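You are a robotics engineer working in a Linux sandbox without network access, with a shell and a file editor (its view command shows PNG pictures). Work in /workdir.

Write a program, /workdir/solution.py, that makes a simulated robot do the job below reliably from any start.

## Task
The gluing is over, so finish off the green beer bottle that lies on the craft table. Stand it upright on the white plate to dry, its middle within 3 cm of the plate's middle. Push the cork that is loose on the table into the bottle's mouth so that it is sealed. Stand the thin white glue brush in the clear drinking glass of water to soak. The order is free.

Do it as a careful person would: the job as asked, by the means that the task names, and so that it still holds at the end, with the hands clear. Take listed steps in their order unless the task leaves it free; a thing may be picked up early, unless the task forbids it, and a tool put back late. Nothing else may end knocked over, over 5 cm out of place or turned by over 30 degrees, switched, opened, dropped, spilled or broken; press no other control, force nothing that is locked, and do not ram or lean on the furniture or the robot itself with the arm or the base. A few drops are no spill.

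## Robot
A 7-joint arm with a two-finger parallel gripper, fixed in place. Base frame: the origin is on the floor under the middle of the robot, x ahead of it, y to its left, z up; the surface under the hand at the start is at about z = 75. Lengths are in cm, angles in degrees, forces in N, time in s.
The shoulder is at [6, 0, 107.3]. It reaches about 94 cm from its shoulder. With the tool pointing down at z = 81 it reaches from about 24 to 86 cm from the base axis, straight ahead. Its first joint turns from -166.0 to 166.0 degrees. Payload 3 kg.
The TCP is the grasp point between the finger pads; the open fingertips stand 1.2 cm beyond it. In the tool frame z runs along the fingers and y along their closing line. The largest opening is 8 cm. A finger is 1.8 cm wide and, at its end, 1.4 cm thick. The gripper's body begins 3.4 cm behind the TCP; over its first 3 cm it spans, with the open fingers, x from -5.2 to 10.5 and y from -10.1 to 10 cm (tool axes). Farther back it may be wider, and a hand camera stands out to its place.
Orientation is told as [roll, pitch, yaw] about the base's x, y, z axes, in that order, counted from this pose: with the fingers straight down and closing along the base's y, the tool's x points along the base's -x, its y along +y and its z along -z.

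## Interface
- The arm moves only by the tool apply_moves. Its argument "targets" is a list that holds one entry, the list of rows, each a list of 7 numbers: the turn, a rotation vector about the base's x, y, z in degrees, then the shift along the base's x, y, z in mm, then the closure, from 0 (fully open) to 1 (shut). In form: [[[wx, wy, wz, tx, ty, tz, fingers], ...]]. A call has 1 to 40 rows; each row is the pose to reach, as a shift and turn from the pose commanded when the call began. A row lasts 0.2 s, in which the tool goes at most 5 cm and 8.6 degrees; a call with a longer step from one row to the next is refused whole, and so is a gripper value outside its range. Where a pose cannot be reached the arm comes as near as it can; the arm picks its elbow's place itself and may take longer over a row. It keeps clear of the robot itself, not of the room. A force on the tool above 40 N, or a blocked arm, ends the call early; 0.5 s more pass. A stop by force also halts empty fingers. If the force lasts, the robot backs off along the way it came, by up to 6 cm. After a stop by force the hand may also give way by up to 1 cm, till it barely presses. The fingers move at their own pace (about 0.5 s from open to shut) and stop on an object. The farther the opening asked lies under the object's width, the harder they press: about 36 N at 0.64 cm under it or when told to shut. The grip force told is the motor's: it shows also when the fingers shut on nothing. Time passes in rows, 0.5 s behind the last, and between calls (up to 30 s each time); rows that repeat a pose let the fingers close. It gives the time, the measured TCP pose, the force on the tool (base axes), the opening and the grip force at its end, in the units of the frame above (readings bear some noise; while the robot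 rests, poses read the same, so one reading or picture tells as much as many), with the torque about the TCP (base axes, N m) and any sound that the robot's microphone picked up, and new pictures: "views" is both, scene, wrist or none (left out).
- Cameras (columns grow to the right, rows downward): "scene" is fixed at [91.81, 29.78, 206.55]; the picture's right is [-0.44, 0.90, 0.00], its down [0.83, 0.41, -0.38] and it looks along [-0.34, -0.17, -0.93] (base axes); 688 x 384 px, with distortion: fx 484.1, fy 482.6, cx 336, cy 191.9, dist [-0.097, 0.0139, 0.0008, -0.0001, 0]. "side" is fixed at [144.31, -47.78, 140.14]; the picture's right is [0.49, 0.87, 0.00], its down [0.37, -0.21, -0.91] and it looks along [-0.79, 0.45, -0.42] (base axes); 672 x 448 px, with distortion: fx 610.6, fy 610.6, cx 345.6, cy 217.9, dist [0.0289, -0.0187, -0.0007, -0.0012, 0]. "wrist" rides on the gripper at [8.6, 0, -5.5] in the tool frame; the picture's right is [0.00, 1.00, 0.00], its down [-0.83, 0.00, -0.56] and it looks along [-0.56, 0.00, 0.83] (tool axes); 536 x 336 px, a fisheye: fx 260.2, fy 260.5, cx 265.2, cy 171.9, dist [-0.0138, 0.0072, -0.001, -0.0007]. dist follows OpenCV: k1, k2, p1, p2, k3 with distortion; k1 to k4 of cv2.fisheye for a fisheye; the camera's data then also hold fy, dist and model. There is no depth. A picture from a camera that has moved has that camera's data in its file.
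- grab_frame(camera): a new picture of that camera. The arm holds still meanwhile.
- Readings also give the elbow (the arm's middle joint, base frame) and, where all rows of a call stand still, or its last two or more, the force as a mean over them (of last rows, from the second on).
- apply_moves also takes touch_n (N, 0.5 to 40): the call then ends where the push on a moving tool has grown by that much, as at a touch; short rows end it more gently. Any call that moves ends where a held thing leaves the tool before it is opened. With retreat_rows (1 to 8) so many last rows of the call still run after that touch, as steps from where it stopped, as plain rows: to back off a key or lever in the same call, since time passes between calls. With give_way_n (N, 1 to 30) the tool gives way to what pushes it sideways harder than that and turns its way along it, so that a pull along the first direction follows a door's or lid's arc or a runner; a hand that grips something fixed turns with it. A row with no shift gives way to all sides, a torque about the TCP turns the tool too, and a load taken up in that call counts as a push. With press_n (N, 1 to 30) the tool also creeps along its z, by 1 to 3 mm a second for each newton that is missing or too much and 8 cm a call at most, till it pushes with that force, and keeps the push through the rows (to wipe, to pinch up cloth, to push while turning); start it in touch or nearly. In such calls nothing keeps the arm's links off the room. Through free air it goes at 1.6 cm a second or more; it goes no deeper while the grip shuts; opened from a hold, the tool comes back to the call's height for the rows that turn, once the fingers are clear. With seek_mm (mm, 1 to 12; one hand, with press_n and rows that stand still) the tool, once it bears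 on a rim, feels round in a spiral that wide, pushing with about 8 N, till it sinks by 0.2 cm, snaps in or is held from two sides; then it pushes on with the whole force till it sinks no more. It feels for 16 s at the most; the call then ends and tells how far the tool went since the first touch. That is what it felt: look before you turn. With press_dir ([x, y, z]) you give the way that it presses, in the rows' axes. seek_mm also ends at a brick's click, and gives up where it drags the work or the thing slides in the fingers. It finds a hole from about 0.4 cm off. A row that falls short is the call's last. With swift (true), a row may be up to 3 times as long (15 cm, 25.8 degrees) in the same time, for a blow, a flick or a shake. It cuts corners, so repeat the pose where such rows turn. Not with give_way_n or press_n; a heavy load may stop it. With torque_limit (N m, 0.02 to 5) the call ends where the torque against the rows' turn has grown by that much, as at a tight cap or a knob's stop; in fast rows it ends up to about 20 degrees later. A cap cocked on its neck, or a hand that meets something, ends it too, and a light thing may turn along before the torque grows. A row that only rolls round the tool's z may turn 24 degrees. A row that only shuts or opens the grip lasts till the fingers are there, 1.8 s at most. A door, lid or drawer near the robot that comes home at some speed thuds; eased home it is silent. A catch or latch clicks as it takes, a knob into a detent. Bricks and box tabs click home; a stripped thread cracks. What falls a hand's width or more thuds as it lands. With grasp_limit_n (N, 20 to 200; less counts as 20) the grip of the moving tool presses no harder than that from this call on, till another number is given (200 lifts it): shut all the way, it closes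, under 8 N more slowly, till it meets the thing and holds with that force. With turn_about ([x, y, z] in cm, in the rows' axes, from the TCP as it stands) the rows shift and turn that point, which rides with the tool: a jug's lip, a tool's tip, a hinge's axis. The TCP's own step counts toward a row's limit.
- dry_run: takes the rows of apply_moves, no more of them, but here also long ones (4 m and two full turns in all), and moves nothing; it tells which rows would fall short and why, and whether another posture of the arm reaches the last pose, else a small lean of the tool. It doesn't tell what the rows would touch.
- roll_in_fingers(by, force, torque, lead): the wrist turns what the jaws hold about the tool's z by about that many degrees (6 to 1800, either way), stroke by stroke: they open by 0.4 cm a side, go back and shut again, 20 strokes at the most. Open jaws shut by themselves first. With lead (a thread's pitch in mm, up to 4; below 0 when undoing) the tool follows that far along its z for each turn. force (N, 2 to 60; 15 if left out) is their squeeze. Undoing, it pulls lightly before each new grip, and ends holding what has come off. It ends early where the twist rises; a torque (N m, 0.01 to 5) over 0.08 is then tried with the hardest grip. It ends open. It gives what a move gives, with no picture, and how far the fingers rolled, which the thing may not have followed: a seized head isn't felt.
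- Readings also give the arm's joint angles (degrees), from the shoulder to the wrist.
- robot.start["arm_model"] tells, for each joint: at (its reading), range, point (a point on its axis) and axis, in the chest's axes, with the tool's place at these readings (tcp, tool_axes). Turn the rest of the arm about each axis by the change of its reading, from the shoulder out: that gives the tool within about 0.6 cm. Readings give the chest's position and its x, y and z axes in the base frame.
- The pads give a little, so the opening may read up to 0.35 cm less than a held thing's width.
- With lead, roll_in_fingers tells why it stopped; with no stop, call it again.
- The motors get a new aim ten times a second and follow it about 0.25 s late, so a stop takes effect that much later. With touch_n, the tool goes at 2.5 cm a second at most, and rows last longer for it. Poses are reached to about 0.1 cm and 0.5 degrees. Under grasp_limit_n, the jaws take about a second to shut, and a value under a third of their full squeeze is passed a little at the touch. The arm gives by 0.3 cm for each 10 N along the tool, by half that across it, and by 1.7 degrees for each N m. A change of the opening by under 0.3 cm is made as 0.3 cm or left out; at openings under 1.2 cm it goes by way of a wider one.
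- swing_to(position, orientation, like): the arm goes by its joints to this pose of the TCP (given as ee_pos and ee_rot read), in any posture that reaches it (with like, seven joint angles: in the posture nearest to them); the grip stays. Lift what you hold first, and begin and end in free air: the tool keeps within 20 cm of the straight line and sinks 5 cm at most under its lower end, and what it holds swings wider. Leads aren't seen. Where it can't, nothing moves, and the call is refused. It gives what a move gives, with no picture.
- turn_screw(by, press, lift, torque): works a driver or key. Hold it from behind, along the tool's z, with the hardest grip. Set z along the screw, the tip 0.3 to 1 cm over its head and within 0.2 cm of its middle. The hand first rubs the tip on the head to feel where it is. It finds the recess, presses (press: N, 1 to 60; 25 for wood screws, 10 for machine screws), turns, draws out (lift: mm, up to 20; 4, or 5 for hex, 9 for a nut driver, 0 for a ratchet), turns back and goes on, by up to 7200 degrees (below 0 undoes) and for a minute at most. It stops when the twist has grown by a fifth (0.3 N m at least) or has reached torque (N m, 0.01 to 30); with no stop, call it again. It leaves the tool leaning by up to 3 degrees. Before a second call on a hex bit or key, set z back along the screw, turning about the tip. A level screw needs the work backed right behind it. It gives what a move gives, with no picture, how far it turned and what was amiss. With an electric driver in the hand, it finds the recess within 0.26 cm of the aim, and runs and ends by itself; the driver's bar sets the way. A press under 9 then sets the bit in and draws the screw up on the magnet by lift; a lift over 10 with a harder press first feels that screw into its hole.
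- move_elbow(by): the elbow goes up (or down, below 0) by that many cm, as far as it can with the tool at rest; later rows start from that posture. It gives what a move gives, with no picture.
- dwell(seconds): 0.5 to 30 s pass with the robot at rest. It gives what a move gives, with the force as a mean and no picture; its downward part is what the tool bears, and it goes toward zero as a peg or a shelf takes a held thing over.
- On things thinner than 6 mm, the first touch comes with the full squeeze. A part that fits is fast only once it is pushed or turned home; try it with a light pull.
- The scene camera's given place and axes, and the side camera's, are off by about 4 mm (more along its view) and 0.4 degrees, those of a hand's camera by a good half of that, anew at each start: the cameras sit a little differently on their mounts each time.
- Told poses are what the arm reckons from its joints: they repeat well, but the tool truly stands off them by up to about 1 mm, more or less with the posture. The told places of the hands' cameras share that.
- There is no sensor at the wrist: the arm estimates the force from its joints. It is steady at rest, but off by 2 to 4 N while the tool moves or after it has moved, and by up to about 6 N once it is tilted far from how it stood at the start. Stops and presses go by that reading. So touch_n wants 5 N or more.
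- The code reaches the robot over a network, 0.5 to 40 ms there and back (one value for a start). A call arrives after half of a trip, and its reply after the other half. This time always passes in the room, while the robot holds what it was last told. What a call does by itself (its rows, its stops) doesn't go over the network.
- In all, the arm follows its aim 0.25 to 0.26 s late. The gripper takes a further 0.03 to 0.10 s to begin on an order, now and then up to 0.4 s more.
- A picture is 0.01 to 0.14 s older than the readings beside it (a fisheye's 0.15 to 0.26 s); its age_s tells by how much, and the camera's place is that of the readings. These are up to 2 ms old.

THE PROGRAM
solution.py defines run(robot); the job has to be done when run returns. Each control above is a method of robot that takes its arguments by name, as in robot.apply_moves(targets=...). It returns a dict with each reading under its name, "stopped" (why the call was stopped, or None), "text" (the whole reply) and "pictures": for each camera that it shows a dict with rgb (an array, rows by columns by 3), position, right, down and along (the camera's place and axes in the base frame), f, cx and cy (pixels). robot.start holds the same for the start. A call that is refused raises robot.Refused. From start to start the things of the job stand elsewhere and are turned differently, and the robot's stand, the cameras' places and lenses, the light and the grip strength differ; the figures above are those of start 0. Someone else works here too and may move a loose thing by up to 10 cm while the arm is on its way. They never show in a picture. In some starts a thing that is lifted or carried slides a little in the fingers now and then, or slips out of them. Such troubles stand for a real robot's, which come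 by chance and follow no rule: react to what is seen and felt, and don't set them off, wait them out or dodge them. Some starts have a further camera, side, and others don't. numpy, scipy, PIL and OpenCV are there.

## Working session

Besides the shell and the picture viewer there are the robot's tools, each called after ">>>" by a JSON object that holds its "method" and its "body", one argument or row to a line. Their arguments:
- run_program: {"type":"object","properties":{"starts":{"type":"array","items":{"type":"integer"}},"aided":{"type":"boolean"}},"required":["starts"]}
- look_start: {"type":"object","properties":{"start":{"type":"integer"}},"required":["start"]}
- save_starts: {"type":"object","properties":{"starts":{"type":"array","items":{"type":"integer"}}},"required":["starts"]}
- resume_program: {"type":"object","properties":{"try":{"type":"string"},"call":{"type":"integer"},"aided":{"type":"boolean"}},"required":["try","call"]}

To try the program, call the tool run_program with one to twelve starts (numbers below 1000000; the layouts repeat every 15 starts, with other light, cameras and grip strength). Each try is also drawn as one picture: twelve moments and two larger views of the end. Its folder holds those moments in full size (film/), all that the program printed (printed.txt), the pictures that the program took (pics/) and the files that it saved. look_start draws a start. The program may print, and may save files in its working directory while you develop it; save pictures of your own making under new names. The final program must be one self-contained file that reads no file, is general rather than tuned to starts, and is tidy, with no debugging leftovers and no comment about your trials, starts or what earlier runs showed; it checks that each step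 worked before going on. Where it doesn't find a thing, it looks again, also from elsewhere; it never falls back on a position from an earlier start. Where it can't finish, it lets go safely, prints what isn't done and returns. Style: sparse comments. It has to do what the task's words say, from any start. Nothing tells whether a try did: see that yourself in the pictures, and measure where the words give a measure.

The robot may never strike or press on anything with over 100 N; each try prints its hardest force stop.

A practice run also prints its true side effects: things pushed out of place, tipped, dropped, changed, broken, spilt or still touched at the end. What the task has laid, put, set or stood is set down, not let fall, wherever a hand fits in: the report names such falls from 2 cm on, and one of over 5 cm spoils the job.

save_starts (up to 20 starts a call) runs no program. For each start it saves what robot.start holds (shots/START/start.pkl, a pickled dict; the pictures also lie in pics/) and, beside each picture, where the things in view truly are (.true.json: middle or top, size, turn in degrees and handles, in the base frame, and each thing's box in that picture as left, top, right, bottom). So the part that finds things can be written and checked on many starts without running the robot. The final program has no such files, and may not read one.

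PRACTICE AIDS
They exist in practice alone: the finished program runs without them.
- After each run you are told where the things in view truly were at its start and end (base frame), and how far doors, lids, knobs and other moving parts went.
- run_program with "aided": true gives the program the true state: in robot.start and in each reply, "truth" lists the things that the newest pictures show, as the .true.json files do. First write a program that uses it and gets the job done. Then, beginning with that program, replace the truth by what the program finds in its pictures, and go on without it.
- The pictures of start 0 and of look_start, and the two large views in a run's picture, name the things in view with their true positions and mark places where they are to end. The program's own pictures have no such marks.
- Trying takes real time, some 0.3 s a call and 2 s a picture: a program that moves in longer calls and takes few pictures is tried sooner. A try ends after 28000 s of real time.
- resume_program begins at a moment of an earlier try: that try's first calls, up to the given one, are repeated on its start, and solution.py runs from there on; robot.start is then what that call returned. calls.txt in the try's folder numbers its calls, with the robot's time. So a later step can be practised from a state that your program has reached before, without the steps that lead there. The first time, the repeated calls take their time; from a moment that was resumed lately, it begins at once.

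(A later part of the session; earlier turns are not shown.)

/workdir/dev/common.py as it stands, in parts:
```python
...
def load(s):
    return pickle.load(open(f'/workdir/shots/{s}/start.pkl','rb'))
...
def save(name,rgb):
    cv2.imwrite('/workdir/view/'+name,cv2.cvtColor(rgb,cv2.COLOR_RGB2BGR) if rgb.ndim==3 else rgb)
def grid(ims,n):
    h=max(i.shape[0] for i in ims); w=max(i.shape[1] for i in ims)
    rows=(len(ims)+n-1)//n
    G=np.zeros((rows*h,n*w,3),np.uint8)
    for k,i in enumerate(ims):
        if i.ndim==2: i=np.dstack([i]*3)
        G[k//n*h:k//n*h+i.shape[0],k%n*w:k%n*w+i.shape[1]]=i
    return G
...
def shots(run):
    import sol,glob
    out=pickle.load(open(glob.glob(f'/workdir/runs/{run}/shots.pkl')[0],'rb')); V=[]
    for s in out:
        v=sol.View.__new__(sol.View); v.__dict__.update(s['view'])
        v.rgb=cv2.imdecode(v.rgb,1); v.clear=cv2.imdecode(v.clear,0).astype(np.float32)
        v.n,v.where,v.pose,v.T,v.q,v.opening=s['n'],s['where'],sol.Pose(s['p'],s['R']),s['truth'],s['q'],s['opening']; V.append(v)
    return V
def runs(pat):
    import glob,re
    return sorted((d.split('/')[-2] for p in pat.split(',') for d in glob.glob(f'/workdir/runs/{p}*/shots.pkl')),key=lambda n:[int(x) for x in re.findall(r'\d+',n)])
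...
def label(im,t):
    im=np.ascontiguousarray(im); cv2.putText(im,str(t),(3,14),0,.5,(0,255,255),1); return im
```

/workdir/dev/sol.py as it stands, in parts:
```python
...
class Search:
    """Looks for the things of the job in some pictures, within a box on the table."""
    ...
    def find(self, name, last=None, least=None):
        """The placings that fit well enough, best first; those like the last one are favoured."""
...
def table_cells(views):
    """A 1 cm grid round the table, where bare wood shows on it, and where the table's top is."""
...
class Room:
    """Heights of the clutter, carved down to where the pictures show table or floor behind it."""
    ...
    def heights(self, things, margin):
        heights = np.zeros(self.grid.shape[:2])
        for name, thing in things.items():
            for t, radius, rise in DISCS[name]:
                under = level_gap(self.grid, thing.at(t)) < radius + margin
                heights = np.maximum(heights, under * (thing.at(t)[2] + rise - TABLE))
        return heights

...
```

```bash
cd /workdir; cat src/70_job.py; cat dev/debug.py dev/build.sh dev/lg.sh dev/common.py dev/mont.py
```

```text
# ---------------------------------------------------------------- ways to take and to put things

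BOTTLE_BALANCE = 13.0


def carrying(held, R, foot, axis):
    """The pose near the tool axes R that puts the held thing there."""
    R = aligned(R, held.axis, axis)
    return Pose(foot - R @ held.foot, R)


def brush_grasps(brush):
    for along, lean, roll in product((13.5, 12.5, 11.5, 15), (-25, -15, -5), (0, -12, 12)):
        R = turn(brush.axis, roll) @ hand(azimuth(brush.axis), lean)
        grasp = Pose(brush.at(along) + 0.9 * unit(np.cross(brush.axis, R[:, 1])), R)
        yield Way(0.15 * abs(along - 13.5) + 0.03 * (lean + 25) + 0.08 * abs(roll), [grasp.raised(10), grasp])


def bottle_grasps(bottle):
    if bottle.upright:
        for yaw in range(0, 360, 15):
            grasp = Pose(bottle.at(BOTTLE_BALANCE + 1), hand(yaw, -90)).backed(0.6)
            yield Way(0, [grasp.backed(10), grasp])
    else:
        for lean in (0, -4):
            grasp = Pose(bottle.at(BOTTLE_BALANCE), hand(azimuth(-bottle.axis), lean)).raised(0.6)
            yield Way(-0.3 * lean, [grasp.raised(13), grasp])


def cork_grasps(cork):
    if abs(cork.axis[2]) > 0.7:
        top = cork.at(CORK_LENGTH / 2) + CORK_LENGTH / 2 * UP
        for yaw, lean in product(range(0, 360, 30), (15, 5, 25)):
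            grasp = Pose(top - 0.2 * UP, hand(bearing(top) + yaw, lean))
            yield Way(0.02 * abs(lean - 15), [grasp.backed(2).raised(4.5), grasp])
    else:
        for lean in (-26, -15):
            grasp = Pose(cork.at(2.9) + 0.6 * UP, hand(azimuth(cork.axis), lean))
            yield Way(0.05 * (lean + 26), [grasp.raised(8), grasp])


def into_glass(held, glass):
    for yaw, tilt in product(range(0, 360, 20), (24, 14)):
        axis = turn(heading(yaw + 90), tilt) @ UP
        down = carrying(held, hand(yaw, 45), glass.at(GLASS_FLOOR) - 0.085 * tilt * heading(yaw), axis)
        over = carrying(held, down.R, glass.at(GLASS_HEIGHT + 2), axis)
        yield Way(0.05 * (24 - tilt), [over.shifted(-9 * heading(yaw)), over, down, down.backed(6)])


def onto_plate(held, plate):
    for yaw in range(0, 360, 10):
        down = carrying(held, hand(yaw, -90), plate.at(PLATE_FLOOR), UP)
        yield Way(0, [down.raised(7), down, down.backed(8)])


def over_mouth(held, mouth):
    for yaw in range(0, 360, 20):
        over = carrying(held, hand(bearing(mouth) + yaw, 15), mouth, UP)
        yield Way(0, [over.raised(3.5), over.raised(0.5)])


def onto_cork(top):
    for yaw, lean in product(range(0, 360, 30), (0, 12, 24)):
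        R = hand(bearing(top) + yaw, lean)
        press = Pose(top - R @ [0.6 * np.sign(lean), 0, 1.2], R)
        yield Way(0.03 * lean, [press.raised(2.5), press])


# Ways to take it, the opening before and with it, and where its middle is along its axis.
Grip = namedtuple("Grip", "ways opening width middle")
GRIPS = {"brush": Grip(brush_grasps, 2.4, (0.2, 1.0), BRUSH_LENGTH / 2),
         "bottle": Grip(bottle_grasps, WIDE_OPEN, (6.8, 7.8), BOTTLE_LENGTH / 2),
         "cork": Grip(cork_grasps, 4.0, (1.5, 2.4), CORK_LENGTH / 2)}


# ---------------------------------------------------------------- the job

class Job:
    def __init__(self, robot):
        self.arm = Arm(robot)
        self.things = {}
        self.overview, self.surveys = None, 0
        self.taken_from = None

    def known(self, name):
        if name not in self.things:
            raise Setback(f"the {name} is not in sight")
        return self.things[name]

    def begin(self, ways, touching=None):
        """Go to the first pose of the best way, and tell its poses."""
        room = self.arm.room
        room.furnish({name: thing for name, thing in self.things.items() if name != touching})
        poses, goal = self.arm.plan(ways)
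        if touching:
            room.furnish(self.things)
        self.arm.travel(goal)
        return poses

    def survey(self):
        """Look over the whole table from above everything on it, from other places each time."""
        arm = self.arm
        views, shots = [arm.look("scene")], []
        arm.room = arm.room or Room(views, {})
        arm.set_fingers(WIDE_OPEN)
        near = arm.room.table[level_gap(arm.room.table, SHOULDER) < 88]
        edge = (4, 12, 8)[self.surveys % 3]
        bearings = np.linspace(*np.percentile(bearing(near), [edge, 100 - edge]), 4)
        if abs(bearings[0] - bearing(arm.pose.p)) > abs(bearings[-1] - bearing(arm.pose.p)):
            bearings = bearings[::-1]
        self.surveys += 1
        for i, (yaw, radius) in enumerate([(b, 35 + edge) for b in bearings] + [(b, 66) for b in bearings[::-1]]):
            self.begin(Way(0.05 * abs(off) + 0.1 * abs(out),
                           [Pose(at_height(SHOULDER, 111) + (radius + out) * heading(yaw + off), hand(yaw, edge - 12))])
                       for off, out in product((0, -10, 10, -20, 20), (0, -6, 6)))
            shots.append((arm.look(), arm.pose))
            if i in (0, 3):
                views.append(arm.look("scene"))
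        eye = locate_hand_camera([view for view, _ in shots], arm.pose)
        if eye is not None:
            arm.eye = eye
        for view, pose in shots:
            view.eye = pose.p + pose.R @ arm.eye
            views.append(view)
        grid, _, top = table_cells(views)
        self.overview = Search(views, grid[top].min(0), grid[top].max(0))
        self.things = {name: thing for name in ("plate", "glass", "bottle", "brush")
                       for thing in self.overview.find(name, self.things.get(name))[:1]}
        arm.room = Room(views, self.things)

    def inspect(self, p, distance, lean):
        """Two close pictures of a place, from different sides."""
        views = []
        for side in sorted((-35, 35), key=lambda side: self.arm.pose.R[:, 0] @ heading(bearing(p) + side)):
            self.begin(Way(0.02 * abs(yaw) + 0.03 * abs(more) + 3 * (far - 1),
                           [self.arm.viewpoint(p, hand(bearing(p) + side + yaw, lean + more), far * distance)])
                       for yaw, more, far in product((0, -20, 20), (0, -15, 15), (1, 1.25, 1.6)))
            views.append(self.arm.look())
        return views

    def update(self, name, views, near, last=None):
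        """Find a thing anew in these pictures; it is forgotten if they do not show it."""
        self.things.pop(name, None)
        for thing in Search.around(views, near, 22 if name in ("plate", "bottle", "brush") else 14).find(name, last)[:1]:
            self.things[name] = thing
        return self.things.get(name)

    def confirm(self, name, guesses, height, distance, lean):
        """Look closely at each guess till the thing is found."""
        for guess in guesses[:4]:
            views = self.inspect(at_height(guess.foot, TABLE + height), distance, lean)
            if self.update(name, views, guess.foot):
                return views
        raise Setback(f"the {name} is not in sight")

    def approach(self, name):
        """Hover over a thing till it is seen where it was expected; tells the grasp and the way in."""
        grip = GRIPS[name]
        for _ in range(4):
            before = self.known(name)
            hover, grasp = self.begin(grip.ways(before), touching=name)
            self.update(name, [self.arm.look()], before.at(grip.middle), before)
            thing = self.known(name)
            if level_gap(thing.at(grip.middle), before.at(grip.middle)) < 1.2 and thing.axis @ before.axis > 0.99:
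                return carrying(before.seen_from(grasp), grasp.R, thing.foot, thing.axis), unit(grasp.p - hover.p)
        raise Setback(f"the {name} does not keep still")

    def pick(self, name):
        """Lift a thing; tells how it lies in the tool's frame."""
        arm, grip = self.arm, GRIPS[name]
        arm.set_fingers(grip.opening)
        grasp, way_in = self.approach(name)
        arm.move(grasp.shifted(-(1.5 + grip.width[1] / 2) * way_in))
        if name == "brush":
            left = arm.feel(grasp.raised(-0.3), 0.2, 6)
            arm.move(arm.pose.raised(0.15))
        else:
            left = arm.feel(grasp, 0.4, 8)
        if left > 0.9:
            raise Setback(f"something is in the way at the {name}")
        arm.set_fingers(0)
        if not grip.width[0] < arm.opening < grip.width[1]:
            arm.set_fingers(grip.opening)
            raise Setback(f"the fingers missed the {name}")
        held = self.things.pop(name).seen_from(arm.pose)
        held = Thing(held.foot * [1, 0, 1], unit(held.axis * [1, 0, 1]))
        arm.load = np.array([[*held.at(t), radius] for t, radius, _ in DISCS[name]])
        arm.load_width, self.taken_from = arm.opening, arm.pose
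        arm.move(arm.pose.raised(7))
        return held

    def check_hold(self, outline, held, view, shifts, **how):
        """How the held thing lies now, should it have slid or turned in the fingers."""
        pose = self.arm.pose
        seen = outline.fit([view], held.carried_to(pose), np.reshape(shifts, (-1, 3)) @ pose.R.T,
                           [pose.R[:, 1], np.cross(pose.R[:, 1], pose.R @ held.axis)],
                           pivot=-held.foot @ held.axis, fine=0.02, **how)
        return seen.seen_from(pose) if seen.score > 0.25 else held

    def brush_soaks(self, guesses):
        views = self.confirm("glass", guesses, GLASS_HEIGHT, 26, 0)
        brush = brush_in_glass(views, self.things["glass"])
        if brush.score > 0.25:
            self.things["brush"] = brush
        return brush.score > 0.25

    def soak_brush(self):
        arm = self.arm
        if self.brush_soaks(self.overview.find("glass", self.things.get("glass"), least=0.1)):
            return
        held = self.pick("brush")
        for _ in range(4):
            before = self.known("glass")
            _, over, down, _ = self.begin(into_glass(held, before), touching="glass")
            if not self.update("glass", [arm.look()], before.foot, before):
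                self.confirm("glass", [before], GLASS_HEIGHT, 36, 10)
            elif level_gap(self.things["glass"].foot, before.foot) < 0.8:
                break
        else:
            raise Setback("the glass does not keep still")
        self.check_hold(BRUSH, held, arm.look(at_load=True), [held.axis], span=0.4, pull=0.01)
        arm.move(over)
        if arm.feel(down, 0.5, 8) > 3:
            raise Setback("the brush did not go into the glass")
        arm.set_fingers(GRIPS["brush"].opening)
        self.things["brush"] = held.carried_to(arm.pose)
        arm.move(arm.pose.backed(6))
        if not self.brush_soaks([before]):
            raise Setback("the brush is not seen in the glass")

    def bottle_stands(self):
        bottle, plate = self.known("bottle"), self.known("plate")
        if not bottle.upright:
            return False
        views = self.inspect((bottle.at(24) + plate.foot) / 2, 40, 10)
        bottle, plate = self.update("bottle", views, bottle.foot, bottle), self.update("plate", views, plate.foot, plate)
        return bool(bottle and plate and bottle.upright and level_gap(bottle.foot, plate.foot) < 2.2)

    def stand_bottle(self):
        arm = self.arm
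        if self.bottle_stands():
            return
        plate = self.known("plate")
        held = self.pick("bottle")
        for _ in range(4):
            _, down, _ = self.begin(onto_plate(held, plate), touching="plate")
            held = self.check_hold(HELD_BOTTLE, held, arm.look(at_load=True), [], span=0.7)
            views = [arm.look(camera) for camera in arm.fixed_cameras]
            seen = Search.around(views, plate.foot, 22).find("plate", plate, least=0.4)
            if seen and level_gap(seen[0].foot, plate.foot) > 1.8:
                plate = self.things["plate"] = seen[0]
            elif angle_between(arm.pose.R @ held.axis, UP) < 4:
                break
        down = carrying(held, down.R, plate.at(PLATE_FLOOR), UP)
        arm.move(down.raised(3), 1.0)
        if not 0.3 < arm.feel(down.raised(-1.8), 0.2, 8) < 2.9:
            raise Setback("the bottle did not come to rest on the plate's floor")
        arm.set_fingers(WIDE_OPEN)
        self.things["bottle"] = Thing(plate.at(PLATE_FLOOR), UP)
        arm.move(arm.pose.backed(8), 1.0)
        if not self.bottle_stands():
            raise Setback("the bottle is not seen on the plate's middle")

    def cork_in_mouth(self):
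        bottle = self.known("bottle")
        if not bottle.upright:
            raise Setback("the bottle is not standing")
        views = self.inspect(bottle.at(BOTTLE_LENGTH), 16, 15)
        bottle = self.things["bottle"] = NECK.fit(views, bottle, np.eye(3), span=0.6, fine=0.02)
        if bottle.score < 0.15:
            raise Setback("the bottle's neck is not where it was")
        seated = Thing(bottle.at(BOTTLE_LENGTH - CORK_DEPTH), UP)
        return CORK_HEAD.fit(views, seated, np.eye(3), span=0.2, pull=0.05).score > 0.4

    def insert_cork(self, held):
        arm, bottle = self.arm, self.known("bottle")
        for _ in range(5):
            self.begin(over_mouth(held, bottle.at(BOTTLE_LENGTH)))
            view = arm.look(at_load=True)
            held = self.check_hold(CORK, held, view, np.eye(3), span=0.2, pull=0.1)
            seen = NECK.fit([view], bottle, LEVEL, span=0.4, fine=0.02)
            over = carrying(held, arm.pose.R, bottle.at(BOTTLE_LENGTH), UP)
            arm.move(over.raised(1.2), 1.0)
            arm.move(over.raised(0.6), 1.0)
            if arm.feel(over.raised(-1.4), 0.15, 7) < 0.7:
                arm.set_fingers(GRIPS["cork"].opening)
                arm.move(arm.pose.raised(4))
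                return
            arm.move(over.raised(3.5))
        raise Setback("the cork did not go into the mouth")

    def press_cork(self):
        arm = self.arm
        arm.set_fingers(0)
        for force in (22, 32):
            _, press = self.begin(onto_cork(self.known("bottle").at(BOTTLE_LENGTH - CORK_DEPTH + CORK_LENGTH)))
            reply = arm.line(press.raised(-2), 0.15, touch_n=force)
            height = arm.pose.p[2] - press.p[2]
            arm.move(arm.pose.raised(5))
            if abs(height) < 0.6 and ("snap" in reply["text"] or force > 30):
                return
        raise Setback("the cork did not go home")

    def cork_bottle(self):
        if not self.cork_in_mouth():
            self.confirm("cork", self.overview.find("distant_cork"), 1.5, 18, 15)
            self.insert_cork(self.pick("cork"))
        self.press_cork()
        if not self.cork_in_mouth():
            raise Setback("the cork is not seen in the mouth")

    def let_go(self):
        """Put back whatever is held, and draw the hand away."""
        arm = self.arm
        if arm.load_width:
            arm.move(arm.pose.raised(4))
            self.begin([Way(0, [self.taken_from.raised(7), self.taken_from])])
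            arm.feel(self.taken_from.raised(-0.5), 0.3, 7)
            arm.set_fingers(min(arm.opening + 2, WIDE_OPEN))
        arm.move(arm.pose.backed(6))

    def attempt(self, step):
        for _ in range(3):
            try:
                if self.overview is None:
                    self.survey()
                step()
                return True
            except (Setback, self.arm.robot.Refused) as trouble:
                print(f"{step.__name__}: {trouble}")
                self.overview = None
                self.let_go()
        return False


def run(robot):
    job = Job(robot)
    steps = {"the brush is not standing in the glass": job.soak_brush,
             "the bottle is not standing on the plate's middle": job.stand_bottle,
             "the bottle is not corked": job.cork_bottle}
    undone = [what for what, step in steps.items() if not job.attempt(step)]
    print("Not done: " + "; ".join(undone) if undone else "Done.")


# ======== debugging wrapper
import pickle, time, traceback, inspect as _insp
_LOG = []; _SHOTS = []; _T = {}
_N = {"plate": "plate", "glass": "rinsing glass", "bottle": "beer bottle", "brush": "glue brush", "cork": "bottle cork", "distant_cork": "bottle cork"}
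_MID = {"plate": 0, "glass": 5, "bottle": 13.9, "brush": 9.15, "cork": 1.6, "distant_cork": 1.6}
np.set_printoptions(precision=2, suppress=True, linewidth=200)
def _log(*a): _LOG.append(' '.join(str(x) for x in a))
def _where(): return '/'.join(f.function for f in _insp.stack(0)[::-1] if 'self' in f.frame.f_locals and isinstance(f.frame.f_locals['self'], Job))
_S = dict(pose=None, held=None, inhand=None)
def _truth(d):
    if 'ee_pos' in d:
        _S['pose'] = Pose(np.array(d['ee_pos']), Rotation.from_euler("xyz", d["ee_rot"], degrees=True).as_matrix() @ FINGERS_DOWN)
        o = d['opening']
        _S['held'] = None if d['grip_force'] < 10 or o < .15 else 'glue brush' if o < 1.2 else 'bottle cork' if o < 4 else 'beer bottle'
        if not _S['held']: _S['inhand'] = None
    for t in d.get('truth') or []:
        if 'centre' not in t and 'top' in t: t = dict(t, centre=t['top'])
        if 'centre' not in t or 'paint' in t['name']: continue
        old = _T.get(t['name'])
        if t['name'] == _S['held']:
            c = (t['centre'] - _S['pose'].p) @ _S['pose'].R
            if _S['inhand'] is None or np.linalg.norm(c - _S['inhand']) > .25:
                _log('   INHAND', t['name'], _S['inhand'], '->', c, 'tilt', t.get('tilt')); _S['inhand'] = c
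        elif old and (np.linalg.norm((np.array(old['centre']) - t['centre'])[:2 if t['name'] == 'plate' else 3]) > 0.35):
            _log('   TRUTH', t['name'], old['centre'], '->', t['centre'], 'yaw', old.get('yaw'), t.get('yaw'), 'tilt', t.get('tilt'))
        _T[t['name']] = t
class _Spy:
    def __init__(s, r): s.r = r; s.start = r.start; s.Refused = r.Refused; s.n = 0; _truth(r.start)
    def __getattr__(s, name):
        def f(**k):
            s.n += 1
            try: d = getattr(s.r, name)(**k)
            except s.r.Refused as e: _log(s.n, name, 'REFUSED', e); raise
            if name != 'grab_frame':
                s.time = d['time']
                x = ''
                if name == 'swing_to': x = 'q %s dq %.0f' % (np.round(d['joint angles']).astype(int), np.abs(np.array(k['like']) - d['joint angles']).max())
                _log(s.n, name[:5], 't', d['time'], d['ee_pos'], np.round(d['ee_rot']).astype(int), 'F', d['ft_force'], 'M', np.array(d['wrist_torque']) @ _S['pose'].R, 'op', d['opening'], x, (d['stopped'] or '')[:60], *[l for l in d['text'].split('\n') if 'heard' in l])
            else: _log(s.n, 'look', k['camera'], _where())
            _truth(d); return d
        return f
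_look = Arm.look
def _look2(self, *a, **k):
    v = _look(self, *a, **k)
    _SHOTS.append(dict(view=v, n=self.robot.n, where=_where(), p=self.pose.p, R=self.pose.R, q=self.q, opening=self.opening, truth=dict(_T)))
    return v
Arm.look = _look2
_find = Search.find
def _find2(self, name, *a, **k):
    t0 = time.process_time(); r = _find(self, name, *a, **k)
    e = (r[0].at(_MID[name]) - _T[_N[name]]['centre']) if r and _N[name] in _T else None
    _log('   find', name, 'scores', [round(t.score, 2) for t in r[:3]], 'at', r and r[0].at(_MID[name]), r and r[0].axis, 'err', e, 'cpu %.1f' % (time.process_time() - t0))
    return r
Search.find = _find2
_fit = Outline.fit
def _fit2(self, views, thing, *a, **k):
    r = _fit(self, views, thing, *a, **k)
    if not isinstance(_insp.currentframe().f_back.f_locals.get('self'), Search):
        name = [n for n, o in globals().items() if o is self][0]; key = {'NECK': 'bottle', 'CORK_HUE': 'cork', 'CORK_HEAD': 'cork', 'HELD_BOTTLE': 'bottle', 'BOTTLE_TOP': 'bottle'}.get(name, name.lower())
        e = (r.at(_MID[key]) - _T[_N[key]]['centre']) if key in _N and _N[key] in _T else None
        _log('   fit', name, 'score %.2f' % r.score, 'moved', r.foot - thing.foot, 'turned %.1f' % angle_between(r.axis, thing.axis), 'tilt %.1f' % angle_between(r.axis, UP), _T.get(_N.get(key), {}).get('tilt'), 'err', e)
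    return r
Outline.fit = _fit2
_plan = Arm.plan
def _plan2(self, ways, *a, **k):
    t0 = time.process_time(); ways = list(ways); poses, q = _plan(self, ways, *a, **k); g = []; qq = q[None]
    for i, P in enumerate(poses):
        qq, ok = self.model.solve(qq, P.p, P.R, 30); x = self.gaps(qq, i > 0)[0]; g.append('%.1f#%d/%.1f' % (x.min(), x.argmin() - len(self.tips()), self.model.strain(qq)[0]))
    _log('   plan', _where(), 'way', [(i, round(w.cost, 2)) for i, w in enumerate(ways) if w.poses is poses], 'gap/strain', *g, 'cpu %.1f' % (time.process_time() - t0))
    return poses, q
Arm.plan = _plan2
_run = run
def run(robot):
    spy = _Spy(robot); t0 = time.process_time()
    import builtins
    globals()['print'] = lambda *a: (builtins.print(spy.n, *a), _log('PRINT', *a))
    try: _run(spy)
    except Exception: print('CRASH', ' | '.join(l.strip() for l in traceback.format_exc().split('\n') if '^^' not in l)[-400:])
    C = {k: np.array(_T[n]['centre']) if n in _T else np.zeros(3) for k, n in _N.items()}
    _log('END bottle', C['bottle'] - C['plate'], 'cork', C['cork'] - C['bottle'], 'brush', C['brush'] - C['glass'])
    print('time', spy.time, 'cpu %.0f' % (time.process_time() - t0))
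    open('log.txt', 'w').write('\n'.join(_LOG) + '\n')
    for s in _SHOTS:
        v = s['view']; s['view'] = {k: getattr(v, k) for k in ('eye', 'axes', 'focal', 'centre', 'dist', 'fisheye')}
        s['view']['rgb'] = cv2.imencode('.png', v.rgb)[1]; s['view']['clear'] = cv2.imencode('.png', v.clear.astype(np.uint8))[1]
    pickle.dump(_SHOTS, open('shots.pkl', 'wb'))
#!/bin/bash
cd /workdir; cat src/[0-9]*.py > dev/sol.py
if [ "$1" = final ]; then cp dev/sol.py solution.py; else cat dev/sol.py dev/debug.py $1 > solution.py; fi
#!/bin/bash
# lg.sh RUN PATTERN [width]: matching log lines, each with the number of the call before it
for d in /workdir/runs/$1*; do echo "== $(basename $d)"; awk -v pat="$2" '/^[0-9]/{n=$1} $0~pat{ if ($0 ~ /^[0-9]/) print; else {sub(/^ +/,""); print n, $0}}' $d/log.txt | tr -s ' ' | cut -c1-${3:-150}; done
import pickle, json, numpy as np, cv2
def load(s):
    return pickle.load(open(f'/workdir/shots/{s}/start.pkl','rb'))
def truth(s):
    import glob
    T={}
    for f in sorted(glob.glob(f'/workdir/shots/{s}/pics/*.true.json')):
        for t in json.load(open(f))['things']:
            T.setdefault(t['name'],t)
    return T
def save(name,rgb):
    cv2.imwrite('/workdir/view/'+name,cv2.cvtColor(rgb,cv2.COLOR_RGB2BGR) if rgb.ndim==3 else rgb)
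def grid(ims,n):
    h=max(i.shape[0] for i in ims); w=max(i.shape[1] for i in ims)
    rows=(len(ims)+n-1)//n
    G=np.zeros((rows*h,n*w,3),np.uint8)
    for k,i in enumerate(ims):
        if i.ndim==2: i=np.dstack([i]*3)
        G[k//n*h:k//n*h+i.shape[0],k%n*w:k%n*w+i.shape[1]]=i
    return G
def survey(s):
    import glob
    return pickle.load(open(glob.glob(f'/workdir/runs/005_start{s}/survey.pkl')[0],'rb'))
SURV=[30,32,34,35,37,38,39,40,43,44]
def pic(run,name):
    import glob
    f=glob.glob(f'/workdir/runs/{run}*/pics/{name}*.png')[0]
    p=json.load(open(f[:-4]+'.json')); p['rgb']=cv2.imread(f)[...,::-1].copy(); return p
def sviews(s):
    import sol
    S=survey(s); K=sol.Kinematics(S['start']); out=[]; T={}
    for v in S['views']:
        w=sol.View(v['pic']); w.pose=sol.Pose(v['p'],v['R']); w.cam=v['cam']; out.append(w)
        for t in v['truth']:
            if 'centre' in t: T[t['name']]=t
        if w.fisheye:
            B=sol.finger_balls(8); w.hide(v['p']+B[:,:3]@v['R'].T,B[:,3]+.7); w.clear[290:]=0
        else:
            c,r=K.balls(np.radians(v['q']),sol.finger_balls(8)); w.hide(c[0],r+1.5)
    W=[w for w in out if w.fisheye]; e=sol.locate_hand_camera(W,W[-1].pose)
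    for w in W: w.told=w.eye; w.eye=w.pose.p+w.pose.R@e
    for t in S['start']['truth']:
        if t['name']=='plate' and 'top' in t: T['plate']={'centre':t['top'],'size':[23.3,23.3,2.2],'foot_top_z':[75,77.2]}
    if 'bottle cork' not in T:
        b=T['beer bottle']; T['bottle cork']={'centre':(np.array(b['centre'])+sol.turn(sol.UP,b['yaw']+148)@[46.6,-9,-2.1]).round(1).tolist()}
    return out,T,K
def shots(run):
    import sol,glob
    out=pickle.load(open(glob.glob(f'/workdir/runs/{run}/shots.pkl')[0],'rb')); V=[]
    for s in out:
        v=sol.View.__new__(sol.View); v.__dict__.update(s['view'])
        v.rgb=cv2.imdecode(v.rgb,1); v.clear=cv2.imdecode(v.clear,0).astype(np.float32)
        v.n,v.where,v.pose,v.T,v.q,v.opening=s['n'],s['where'],sol.Pose(s['p'],s['R']),s['truth'],s['q'],s['opening']; V.append(v)
    return V
def runs(pat):
    import glob,re
    return sorted((d.split('/')[-2] for p in pat.split(',') for d in glob.glob(f'/workdir/runs/{p}*/shots.pkl')),key=lambda n:[int(x) for x in re.findall(r'\d+',n)])
def draw(v,outline,thing,im=None,col=(255,0,255)):
    im=v.rgb.copy() if im is None else im
    p,n,sh=outline.trace(v.eye,thing.foot[None],thing.axis[None])
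    for x,y in v.project(p[0][sh[0]]): cv2.circle(im,(int(round(x)),int(round(y))),1,col,-1)
    return im
def label(im,t):
    im=np.ascontiguousarray(im); cv2.putText(im,str(t),(3,14),0,.5,(0,255,255),1); return im
import sys,glob
from common import *
run,pat,n=sys.argv[1],sys.argv[2],int(sys.argv[3]); sc=float(sys.argv[4]) if len(sys.argv)>4 else 1
fs=[]
for p in pat.split(','): fs+=sorted(glob.glob(f'/workdir/runs/{run}*/pics/{p}*.png'))
ims=[]
for f in fs:
    im=cv2.resize(cv2.imread(f)[...,::-1].copy(),None,fx=sc,fy=sc,interpolation=cv2.INTER_CUBIC if sc>1 else cv2.INTER_AREA)
    cv2.putText(im,f.split('/')[-1][:-4],(3,14),0,.5,(0,255,255),1); ims.append(im)
save('m.png',grid(ims,n))
```

```bash
cd /workdir; ls runs | tail -15; for s in 5 8 9 10 13; do dev/lg.sh 008_start$s 'PRINT|REFUSED' 160; done; dev/lg.sh 008_start7 'plan|find|fit|PRINT|TRUTH|INHAND|END' 170
```

```text
007_start1
007_start2
007_start3
007_start4
007_start5
007_start7
007_start8
008_start10
008_start11
008_start13
008_start5
008_start6
008_start7
008_start8
008_start9
== 008_start5
83 PRINT cork_bottle: it is out of reach
132 PRINT cork_bottle: it is out of reach
172 PRINT cork_bottle: the cork is not in sight
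173 PRINT Not done: the bottle is not corked
173 PRINT time 245.5 cpu 38
== 008_start8
13 PRINT soak_brush: there is no free way there
47 PRINT soak_brush: the fingers missed the brush
83 PRINT soak_brush: something is in the way at the brush
99 PRINT stand_bottle: there is no free way there
136 PRINT stand_bottle: there is no free way there
138 PRINT stand_bottle: there is no free way there
140 PRINT cork_bottle: there is no free way there
142 PRINT cork_bottle: there is no free way there
144 PRINT cork_bottle: there is no free way there
145 PRINT Not done: the brush is not standing in the glass; the bottle is not standing on the plate's middle; the bottle is not corked
145 PRINT time 170.7 cpu 28
== 008_start9
83 PRINT cork_bottle: there is no room for the hand
115 PRINT cork_bottle: there is no free way there
141 PRINT cork_bottle: there is no free way there
142 PRINT Not done: the bottle is not corked
142 PRINT time 197.7 cpu 37
== 008_start10
49 PRINT stand_bottle: there is no room for the hand
69 PRINT stand_bottle: there is no room for the hand
91 PRINT stand_bottle: there is no room for the hand
113 PRINT cork_bottle: the bottle is not standing
134 PRINT cork_bottle: the bottle is not standing
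156 PRINT cork_bottle: the bottle is not standing
157 PRINT Not done: the bottle is not standing on the plate's middle; the bottle is not corked
157 PRINT time 202.0 cpu 54
== 008_start13
110 PRINT cork_bottle: there is no room for the hand
166 PRINT Done.
166 PRINT time 241.0 cpu 31
== 008_start7
1 plan attempt/survey/begin way [(0, 0.0)] gap/strain 8.3#-4/0.0 cpu 0.1
4 plan attempt/survey/begin way [(0, 0.0)] gap/strain 7.4#-2/0.0 cpu 0.1
6 plan attempt/survey/begin way [(0, 0.0)] gap/strain 6.0#-4/0.0 cpu 0.1
8 plan attempt/survey/begin way [(0, 0.0)] gap/strain 4.1#36/0.0 cpu 0.1
11 plan attempt/survey/begin way [(0, 0.0)] gap/strain 12.1#-4/0.0 cpu 0.1
14 plan attempt/survey/begin way [(0, 0.0)] gap/strain 5.2#-2/0.0 cpu 0.1
16 plan attempt/survey/begin way [(0, 0.0)] gap/strain 4.8#-2/0.0 cpu 0.1
18 plan attempt/survey/begin way [(0, 0.0)] gap/strain 11.0#34/0.0 cpu 0.1
20 find plate scores [0.96] at [64.37 29.05 75. ] [0. 0. 1.] err [-0.23 -0.25 -0.3 ] cpu 0.5
20 find glass scores [0.43] at [63.83 -2.75 80. ] [0. 0. 1.] err [ 0.13 -0.05 0. ] cpu 0.5
20 find bottle scores [0.55, 0.31, 0.29] at [41.32 18.89 78.75] [-0.53 0.85 0. ] err [-0.08 -0.11 0.05] cpu 1.3
20 find brush scores [0.49, 0.49, 0.49] at [50.38 44.02 75.4 ] [ 0.99 -0.12 0. ] err [-0.32 -0.08 0. ] cpu 1.0
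20 find glass scores [0.43, 0.43, 0.19] at [63.83 -2.75 80. ] [0. 0. 1.] err [ 0.13 -0.05 0. ] cpu 0.5
20 plan attempt/soak_brush/brush_soaks/confirm/inspect/begin way [(0, 0.0)] gap/strain 11.6#31/0.0 cpu 0.1
22 plan attempt/soak_brush/brush_soaks/confirm/inspect/begin way [(0, 0.0)] gap/strain 11.6#31/0.0 cpu 0.1
24 find glass scores [0.72] at [63.77 -2.8 80. ] [0. 0. 1.] err [ 0.07 -0.1 0. ] cpu 0.2
24 fit BRUSH score 0.07 moved [-0.55 -0.46 -0.16] turned 2.5 tilt 27.1 1 err [ 10.93 -46.56 8.48]
25 plan attempt/soak_brush/pick/approach/begin way [(12, 0.45)] gap/strain 8.5#19/0.0 2.5#0/0.0 cpu 0.3
27 find brush scores [0.65, 0.65, 0.65] at [50.43 44.22 75.4 ] [ 0.99 -0.13 0. ] err [-0.27 0.12 0. ] cpu 0.2
31 INHAND glue brush None -> [ 2.73 -0.05 1.9 ] tilt 1
32 plan attempt/soak_brush/begin way [(2, 0.0)] gap/strain 8.1#-13/0.0 11.5#33/0.0 5.7#8/0.0 4.7#19/0.0 cpu 0.4
36 find glass scores [0.71, 0.71] at [63.81 -2.72 80. ] [0. 0. 1.] err [ 0.11 -0.02 0. ] cpu 0.1
37 fit BRUSH score 0.24 moved [0.15 0.09 0.22] turned 0.4 tilt 23.8 65 err [-0. 0.01 0.02]
40 TRUTH glue brush [65.5, -2.2, 84.5] -> [65.6, -2.1, 83.6] yaw -159.0 -160.0 tilt 60
41 plan attempt/soak_brush/brush_soaks/confirm/inspect/begin way [(0, 0.0)] gap/strain 11.6#31/0.0 cpu 0.2
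45 plan attempt/soak_brush/brush_soaks/confirm/inspect/begin way [(0, 0.0)] gap/strain 10.5#-2/0.0 cpu 0.2
47 find glass scores [0.71] at [63.73 -2.73 80. ] [0. 0. 1.] err [ 0.03 -0.03 0. ] cpu 0.2
47 fit BRUSH score 0.53 moved [-0.31 -0.35 0.09] turned 2.2 tilt 30.4 60 err [-0.14 -0.08 0.28]
48 plan attempt/stand_bottle/pick/approach/begin way [(0, -0.0)] gap/strain 5.7#0/0.0 2.5#24/0.0 cpu 0.0
50 find bottle scores [0.62, 0.62, 0.48] at [41.38 18.87 78.75] [-0.52 0.85 0. ] err [-0.02 -0.13 0.05] cpu 0.3
53 INHAND beer bottle None -> [0.97 0.06 0.66] tilt 90
54 plan attempt/stand_bottle/begin way [(23, 0)] gap/strain 10.7#13/0.0 6.2#22/0.0 5.1#7/0.0 cpu 0.4
61 fit HELD_BOTTLE score 0.79 moved [ 0.06 0.04 -0. ] turned 0.3 tilt 0.1 1 err [ 0.07 -0.04 -0.09]
63 find plate scores [0.88, 0.88] at [64.68 29.25 75. ] [0. 0. 1.] err [ 0.08 -0.05 -1.1 ] cpu 0.1
67 plan attempt/stand_bottle/bottle_stands/inspect/begin way [(0, 0.0)] gap/strain 10.2#36/0.0 cpu 0.2
72 plan attempt/stand_bottle/bottle_stands/inspect/begin way [(0, 0.0)] gap/strain 4.5#36/0.0 cpu 0.1
74 find bottle scores [0.7, 0.7] at [64.5 29.05 89.25] [0. 0. 1.] err [ 0.1 -0.05 -0.05] cpu 0.4
74 find plate scores [0.79, 0.79] at [64.48 29.13 75. ] [0. 0. 1.] err [-0.12 -0.17 -0.3 ] cpu 0.1
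74 plan attempt/cork_bottle/cork_in_mouth/inspect/begin way [(0, 0.0)] gap/strain 7.4#-2/0.0 cpu 0.1
76 plan attempt/cork_bottle/cork_in_mouth/inspect/begin way [(0, 0.0)] gap/strain 7.4#-4/0.0 cpu 0.1
78 fit NECK score 0.56 moved [-0.02 0. 0.14] turned 0.0 tilt 0.0 0 err [ 0.07 -0.04 0.09]
78 fit CORK_HEAD score 0.35 moved [-0.01 0.06 0.35] turned 0.0 tilt 0.0 0 err [-23.53 19.11 26.73]
78 find distant_cork scores [0.42, 0.38, 0.15] at [88.22 9.79 76.6 ] [0. 0. 1.] err [ 0.22 -0.21 0. ] cpu 0.3
78 plan attempt/cork_bottle/confirm/inspect/begin way [(0, 0.0)] gap/strain 4.8#19/0.0 cpu 0.1
80 plan attempt/cork_bottle/confirm/inspect/begin way [(0, 0.0)] gap/strain 4.2#26/0.0 cpu 0.1
82 find cork scores [0.75, 0.6, 0.6] at [88.06 10.01 76.6 ] [0. 0. 1.] err [0.06 0.01 0. ] cpu 1.2
83 plan attempt/cork_bottle/pick/approach/begin way [(33, 0.0)] gap/strain 6.3#27/0.0 4.3#36/0.0 cpu 0.3
85 find cork scores [0.49, 0.49, 0.35] at [88.15 9.83 76.6 ] [0. 0. 1.] err [ 0.15 -0.17 0. ] cpu 0.8
88 INHAND bottle cork None -> [0.53 0.1 1.36] tilt 2
89 plan attempt/cork_bottle/insert_cork/begin way [(16, 0)] gap/strain 3.7#-2/0.0 3.2#-2/0.0 cpu 0.2
92 fit CORK score 0.67 moved [ 0.03 0.04 -0.09] turned 2.5 tilt 2.5 1 err [ 0.16 -0.02 -0.15]
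92 fit NECK score 0.41 moved [ 0.07 -0.12 0. ] turned 0.0 tilt 0.0 0 err [ 0.15 -0.17 0.09]
96 TRUTH bottle cork [64.3, 29.1, 103.6] -> [64.4, 29.1, 103.0] yaw 100.0 99.0 tilt 0
98 plan attempt/cork_bottle/press_cork/begin way [(30, 0.0)] gap/strain 4.1#-4/0.0 4.1#-4/0.0 cpu 0.2
101 plan attempt/cork_bottle/cork_in_mouth/inspect/begin way [(0, 0.0)] gap/strain 6.7#-2/0.0 cpu 0.2
103 plan attempt/cork_bottle/cork_in_mouth/inspect/begin way [(0, 0.0)] gap/strain 6.7#-4/0.0 cpu 0.2
105 fit NECK score 0.35 moved [-0.08 0.18 -1.67] turned 0.0 tilt 0.0 0 err [-0. 0.14 -1.59]
105 fit CORK_HEAD score 0.64 moved [ 0.04 -0.04 -0.1 ] turned 0.0 tilt 0.0 0 err [ 0.04 0.09 -1.68]
105 PRINT Done.
105 END bottle [-0.2 -0.2 13.2] cork [ 0. 0. 13.6] brush [1.9 0.6 3.6]
105 PRINT time 155.5 cpu 20
```

```bash
cd /workdir/dev; cat > off.py <<'EOF'
import sol, numpy as np
from common import *
from sol import *
np.set_printoptions(precision=2,suppress=True,linewidth=200)
def start_of(run):
    import re,os
    s=int(re.search(r'start(\d+)',run).group(1))
    return load(s if os.path.exists(f'/workdir/shots/{s}/start.pkl') else s%15)
def first_survey(V):
    out=[]
    for v in V:
        if 'survey' not in v.where: break
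        out.append(v)
    return out
def boxes(T):
    for n,t in T.items():
        if 'size' in t and 'foot_top_z' in t: yield n,np.array(t['centre']),np.array(t['size']),t['foot_top_z'],t.get('yaw',0)
EOF
cat > t7.py <<'EOF'
from off import *
import sys
ims=[]
for run in runs(sys.argv[1]):
    V=shots(run); S=first_survey(V)
    grid_,_,top=table_cells(S); ov=Search(S,grid_[top].min(0),grid_[top].max(0))
    things={n:t for n in ("plate","glass","bottle","brush") for t in ov.find(n)[:1]}
    R=Room(S,things)
    h=np.maximum(R.clutter,R.heights(things,0))
    im=cv2.applyColorMap((h/30*255).astype(np.uint8),cv2.COLORMAP_JET)[...,::-1].copy()
    k=4; im=cv2.resize(im,None,fx=k,fy=k,interpolation=cv2.INTER_NEAREST)
    for n,c,s,z,yaw in boxes(S[-1].T):
        p=((c-R.grid[0,0])[:2]+.5)*k
        cv2.circle(im,(int(p[1]),int(p[0])),int(min(s[:2])/2*k),(255,255,255),1); cv2.putText(im,'%d'%(z[1]-75),(int(p[1])-5,int(p[0])+4),0,.35,(255,255,255),1)
    ims.append(label(im,run))
    if len(ims)==1:
        for b in boxes(S[-1].T): print(*b)
save('m.png',grid(ims,2))
EOF
ls ../shots; python3 t7.py 008_start7,008_start8,008_start9,008_start10
```

```text
0
1
10
11
12
13
14
15
16
17
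18
19
2
3
4
5
6
7
8
9
beer bottle [41.4 19.  78.7] [ 7.7  7.7 27.8] [74.2, 83.3] -148.0
glue brush [50.7 44.1 75.4] [18.3  0.8  0.8] [74.8, 76.0] 173.0
rinsing glass [63.7 -2.7 80. ] [ 7.   6.8 10. ] [75.0, 85.0] 165.0
flame tin [34.5 44.9 79.6] [8.4 8.4 9.2] [75.0, 84.2] 90.0
glue jar [37.8 35.4 79.7] [6.7 6.7 9.4] [75.0, 84.3] 90.0
blue sand jar lid [35.  -4.5 82.6] [4.8 4.7 1.1] [82.0, 83.1] 78.0
blue sand jar [35.  -4.5 78.9] [4.7 4.7 7.8] [75.0, 82.8] 78.0
red sand jar lid [ 35.8 -14.   82.6] [4.8 4.7 1.1] [82.0, 83.1] 87.0
funnel [ 47.7 -12.6  79.1] [9.6 8.3 8.2] [75.0, 83.2] -70.0
yellow sand jar [67.5  8.5 78.9] [4.7 4.7 7.8] [75.0, 82.8] 82.0
red sand jar [ 35.8 -14.   78.9] [4.7 4.7 7.8] [75.0, 82.8] 87.0
glue jar lid [37.8 26.9 75.7] [6.2 6.1 1.3] [75.0, 76.4] 89.0
small spray bottle [ 36.  -23.5  86.2] [ 9.9  5.2 22.5] [75.0, 97.5] -170.0
mixing cup [ 61.5 -14.5  78. ] [6.2 6.  6. ] [75.0, 81.0] 90.0
banding wheel [ 43.5 -35.5  77.3] [14.  14.   4.6] [75.0, 79.6] 90.0
glue stick [ 34.5 -48.5  79.8] [2.5 2.4 9.7] [75.0, 84.7] 90.0
mini drawer chest [ 38.5 -63.   83.5] [21. 14. 17.] [75.0, 92.0] 90.0
kitchen timer [ 57.  -48.5  76.7] [6.2 6.2 3.4] [75.0, 78.4] 90.0
water bowl [ 70.  -34.   77.8] [16.4 16.   5.7] [75.0, 80.7] 90.0
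yellow sand jar lid [75.5  2.5 75.5] [4.8 4.7 1.1] [75.0, 76.1] 90.0
bottle cork [88.  10.  76.6] [2.2 2.2 3.2] [75.0, 78.2] 90.0
```

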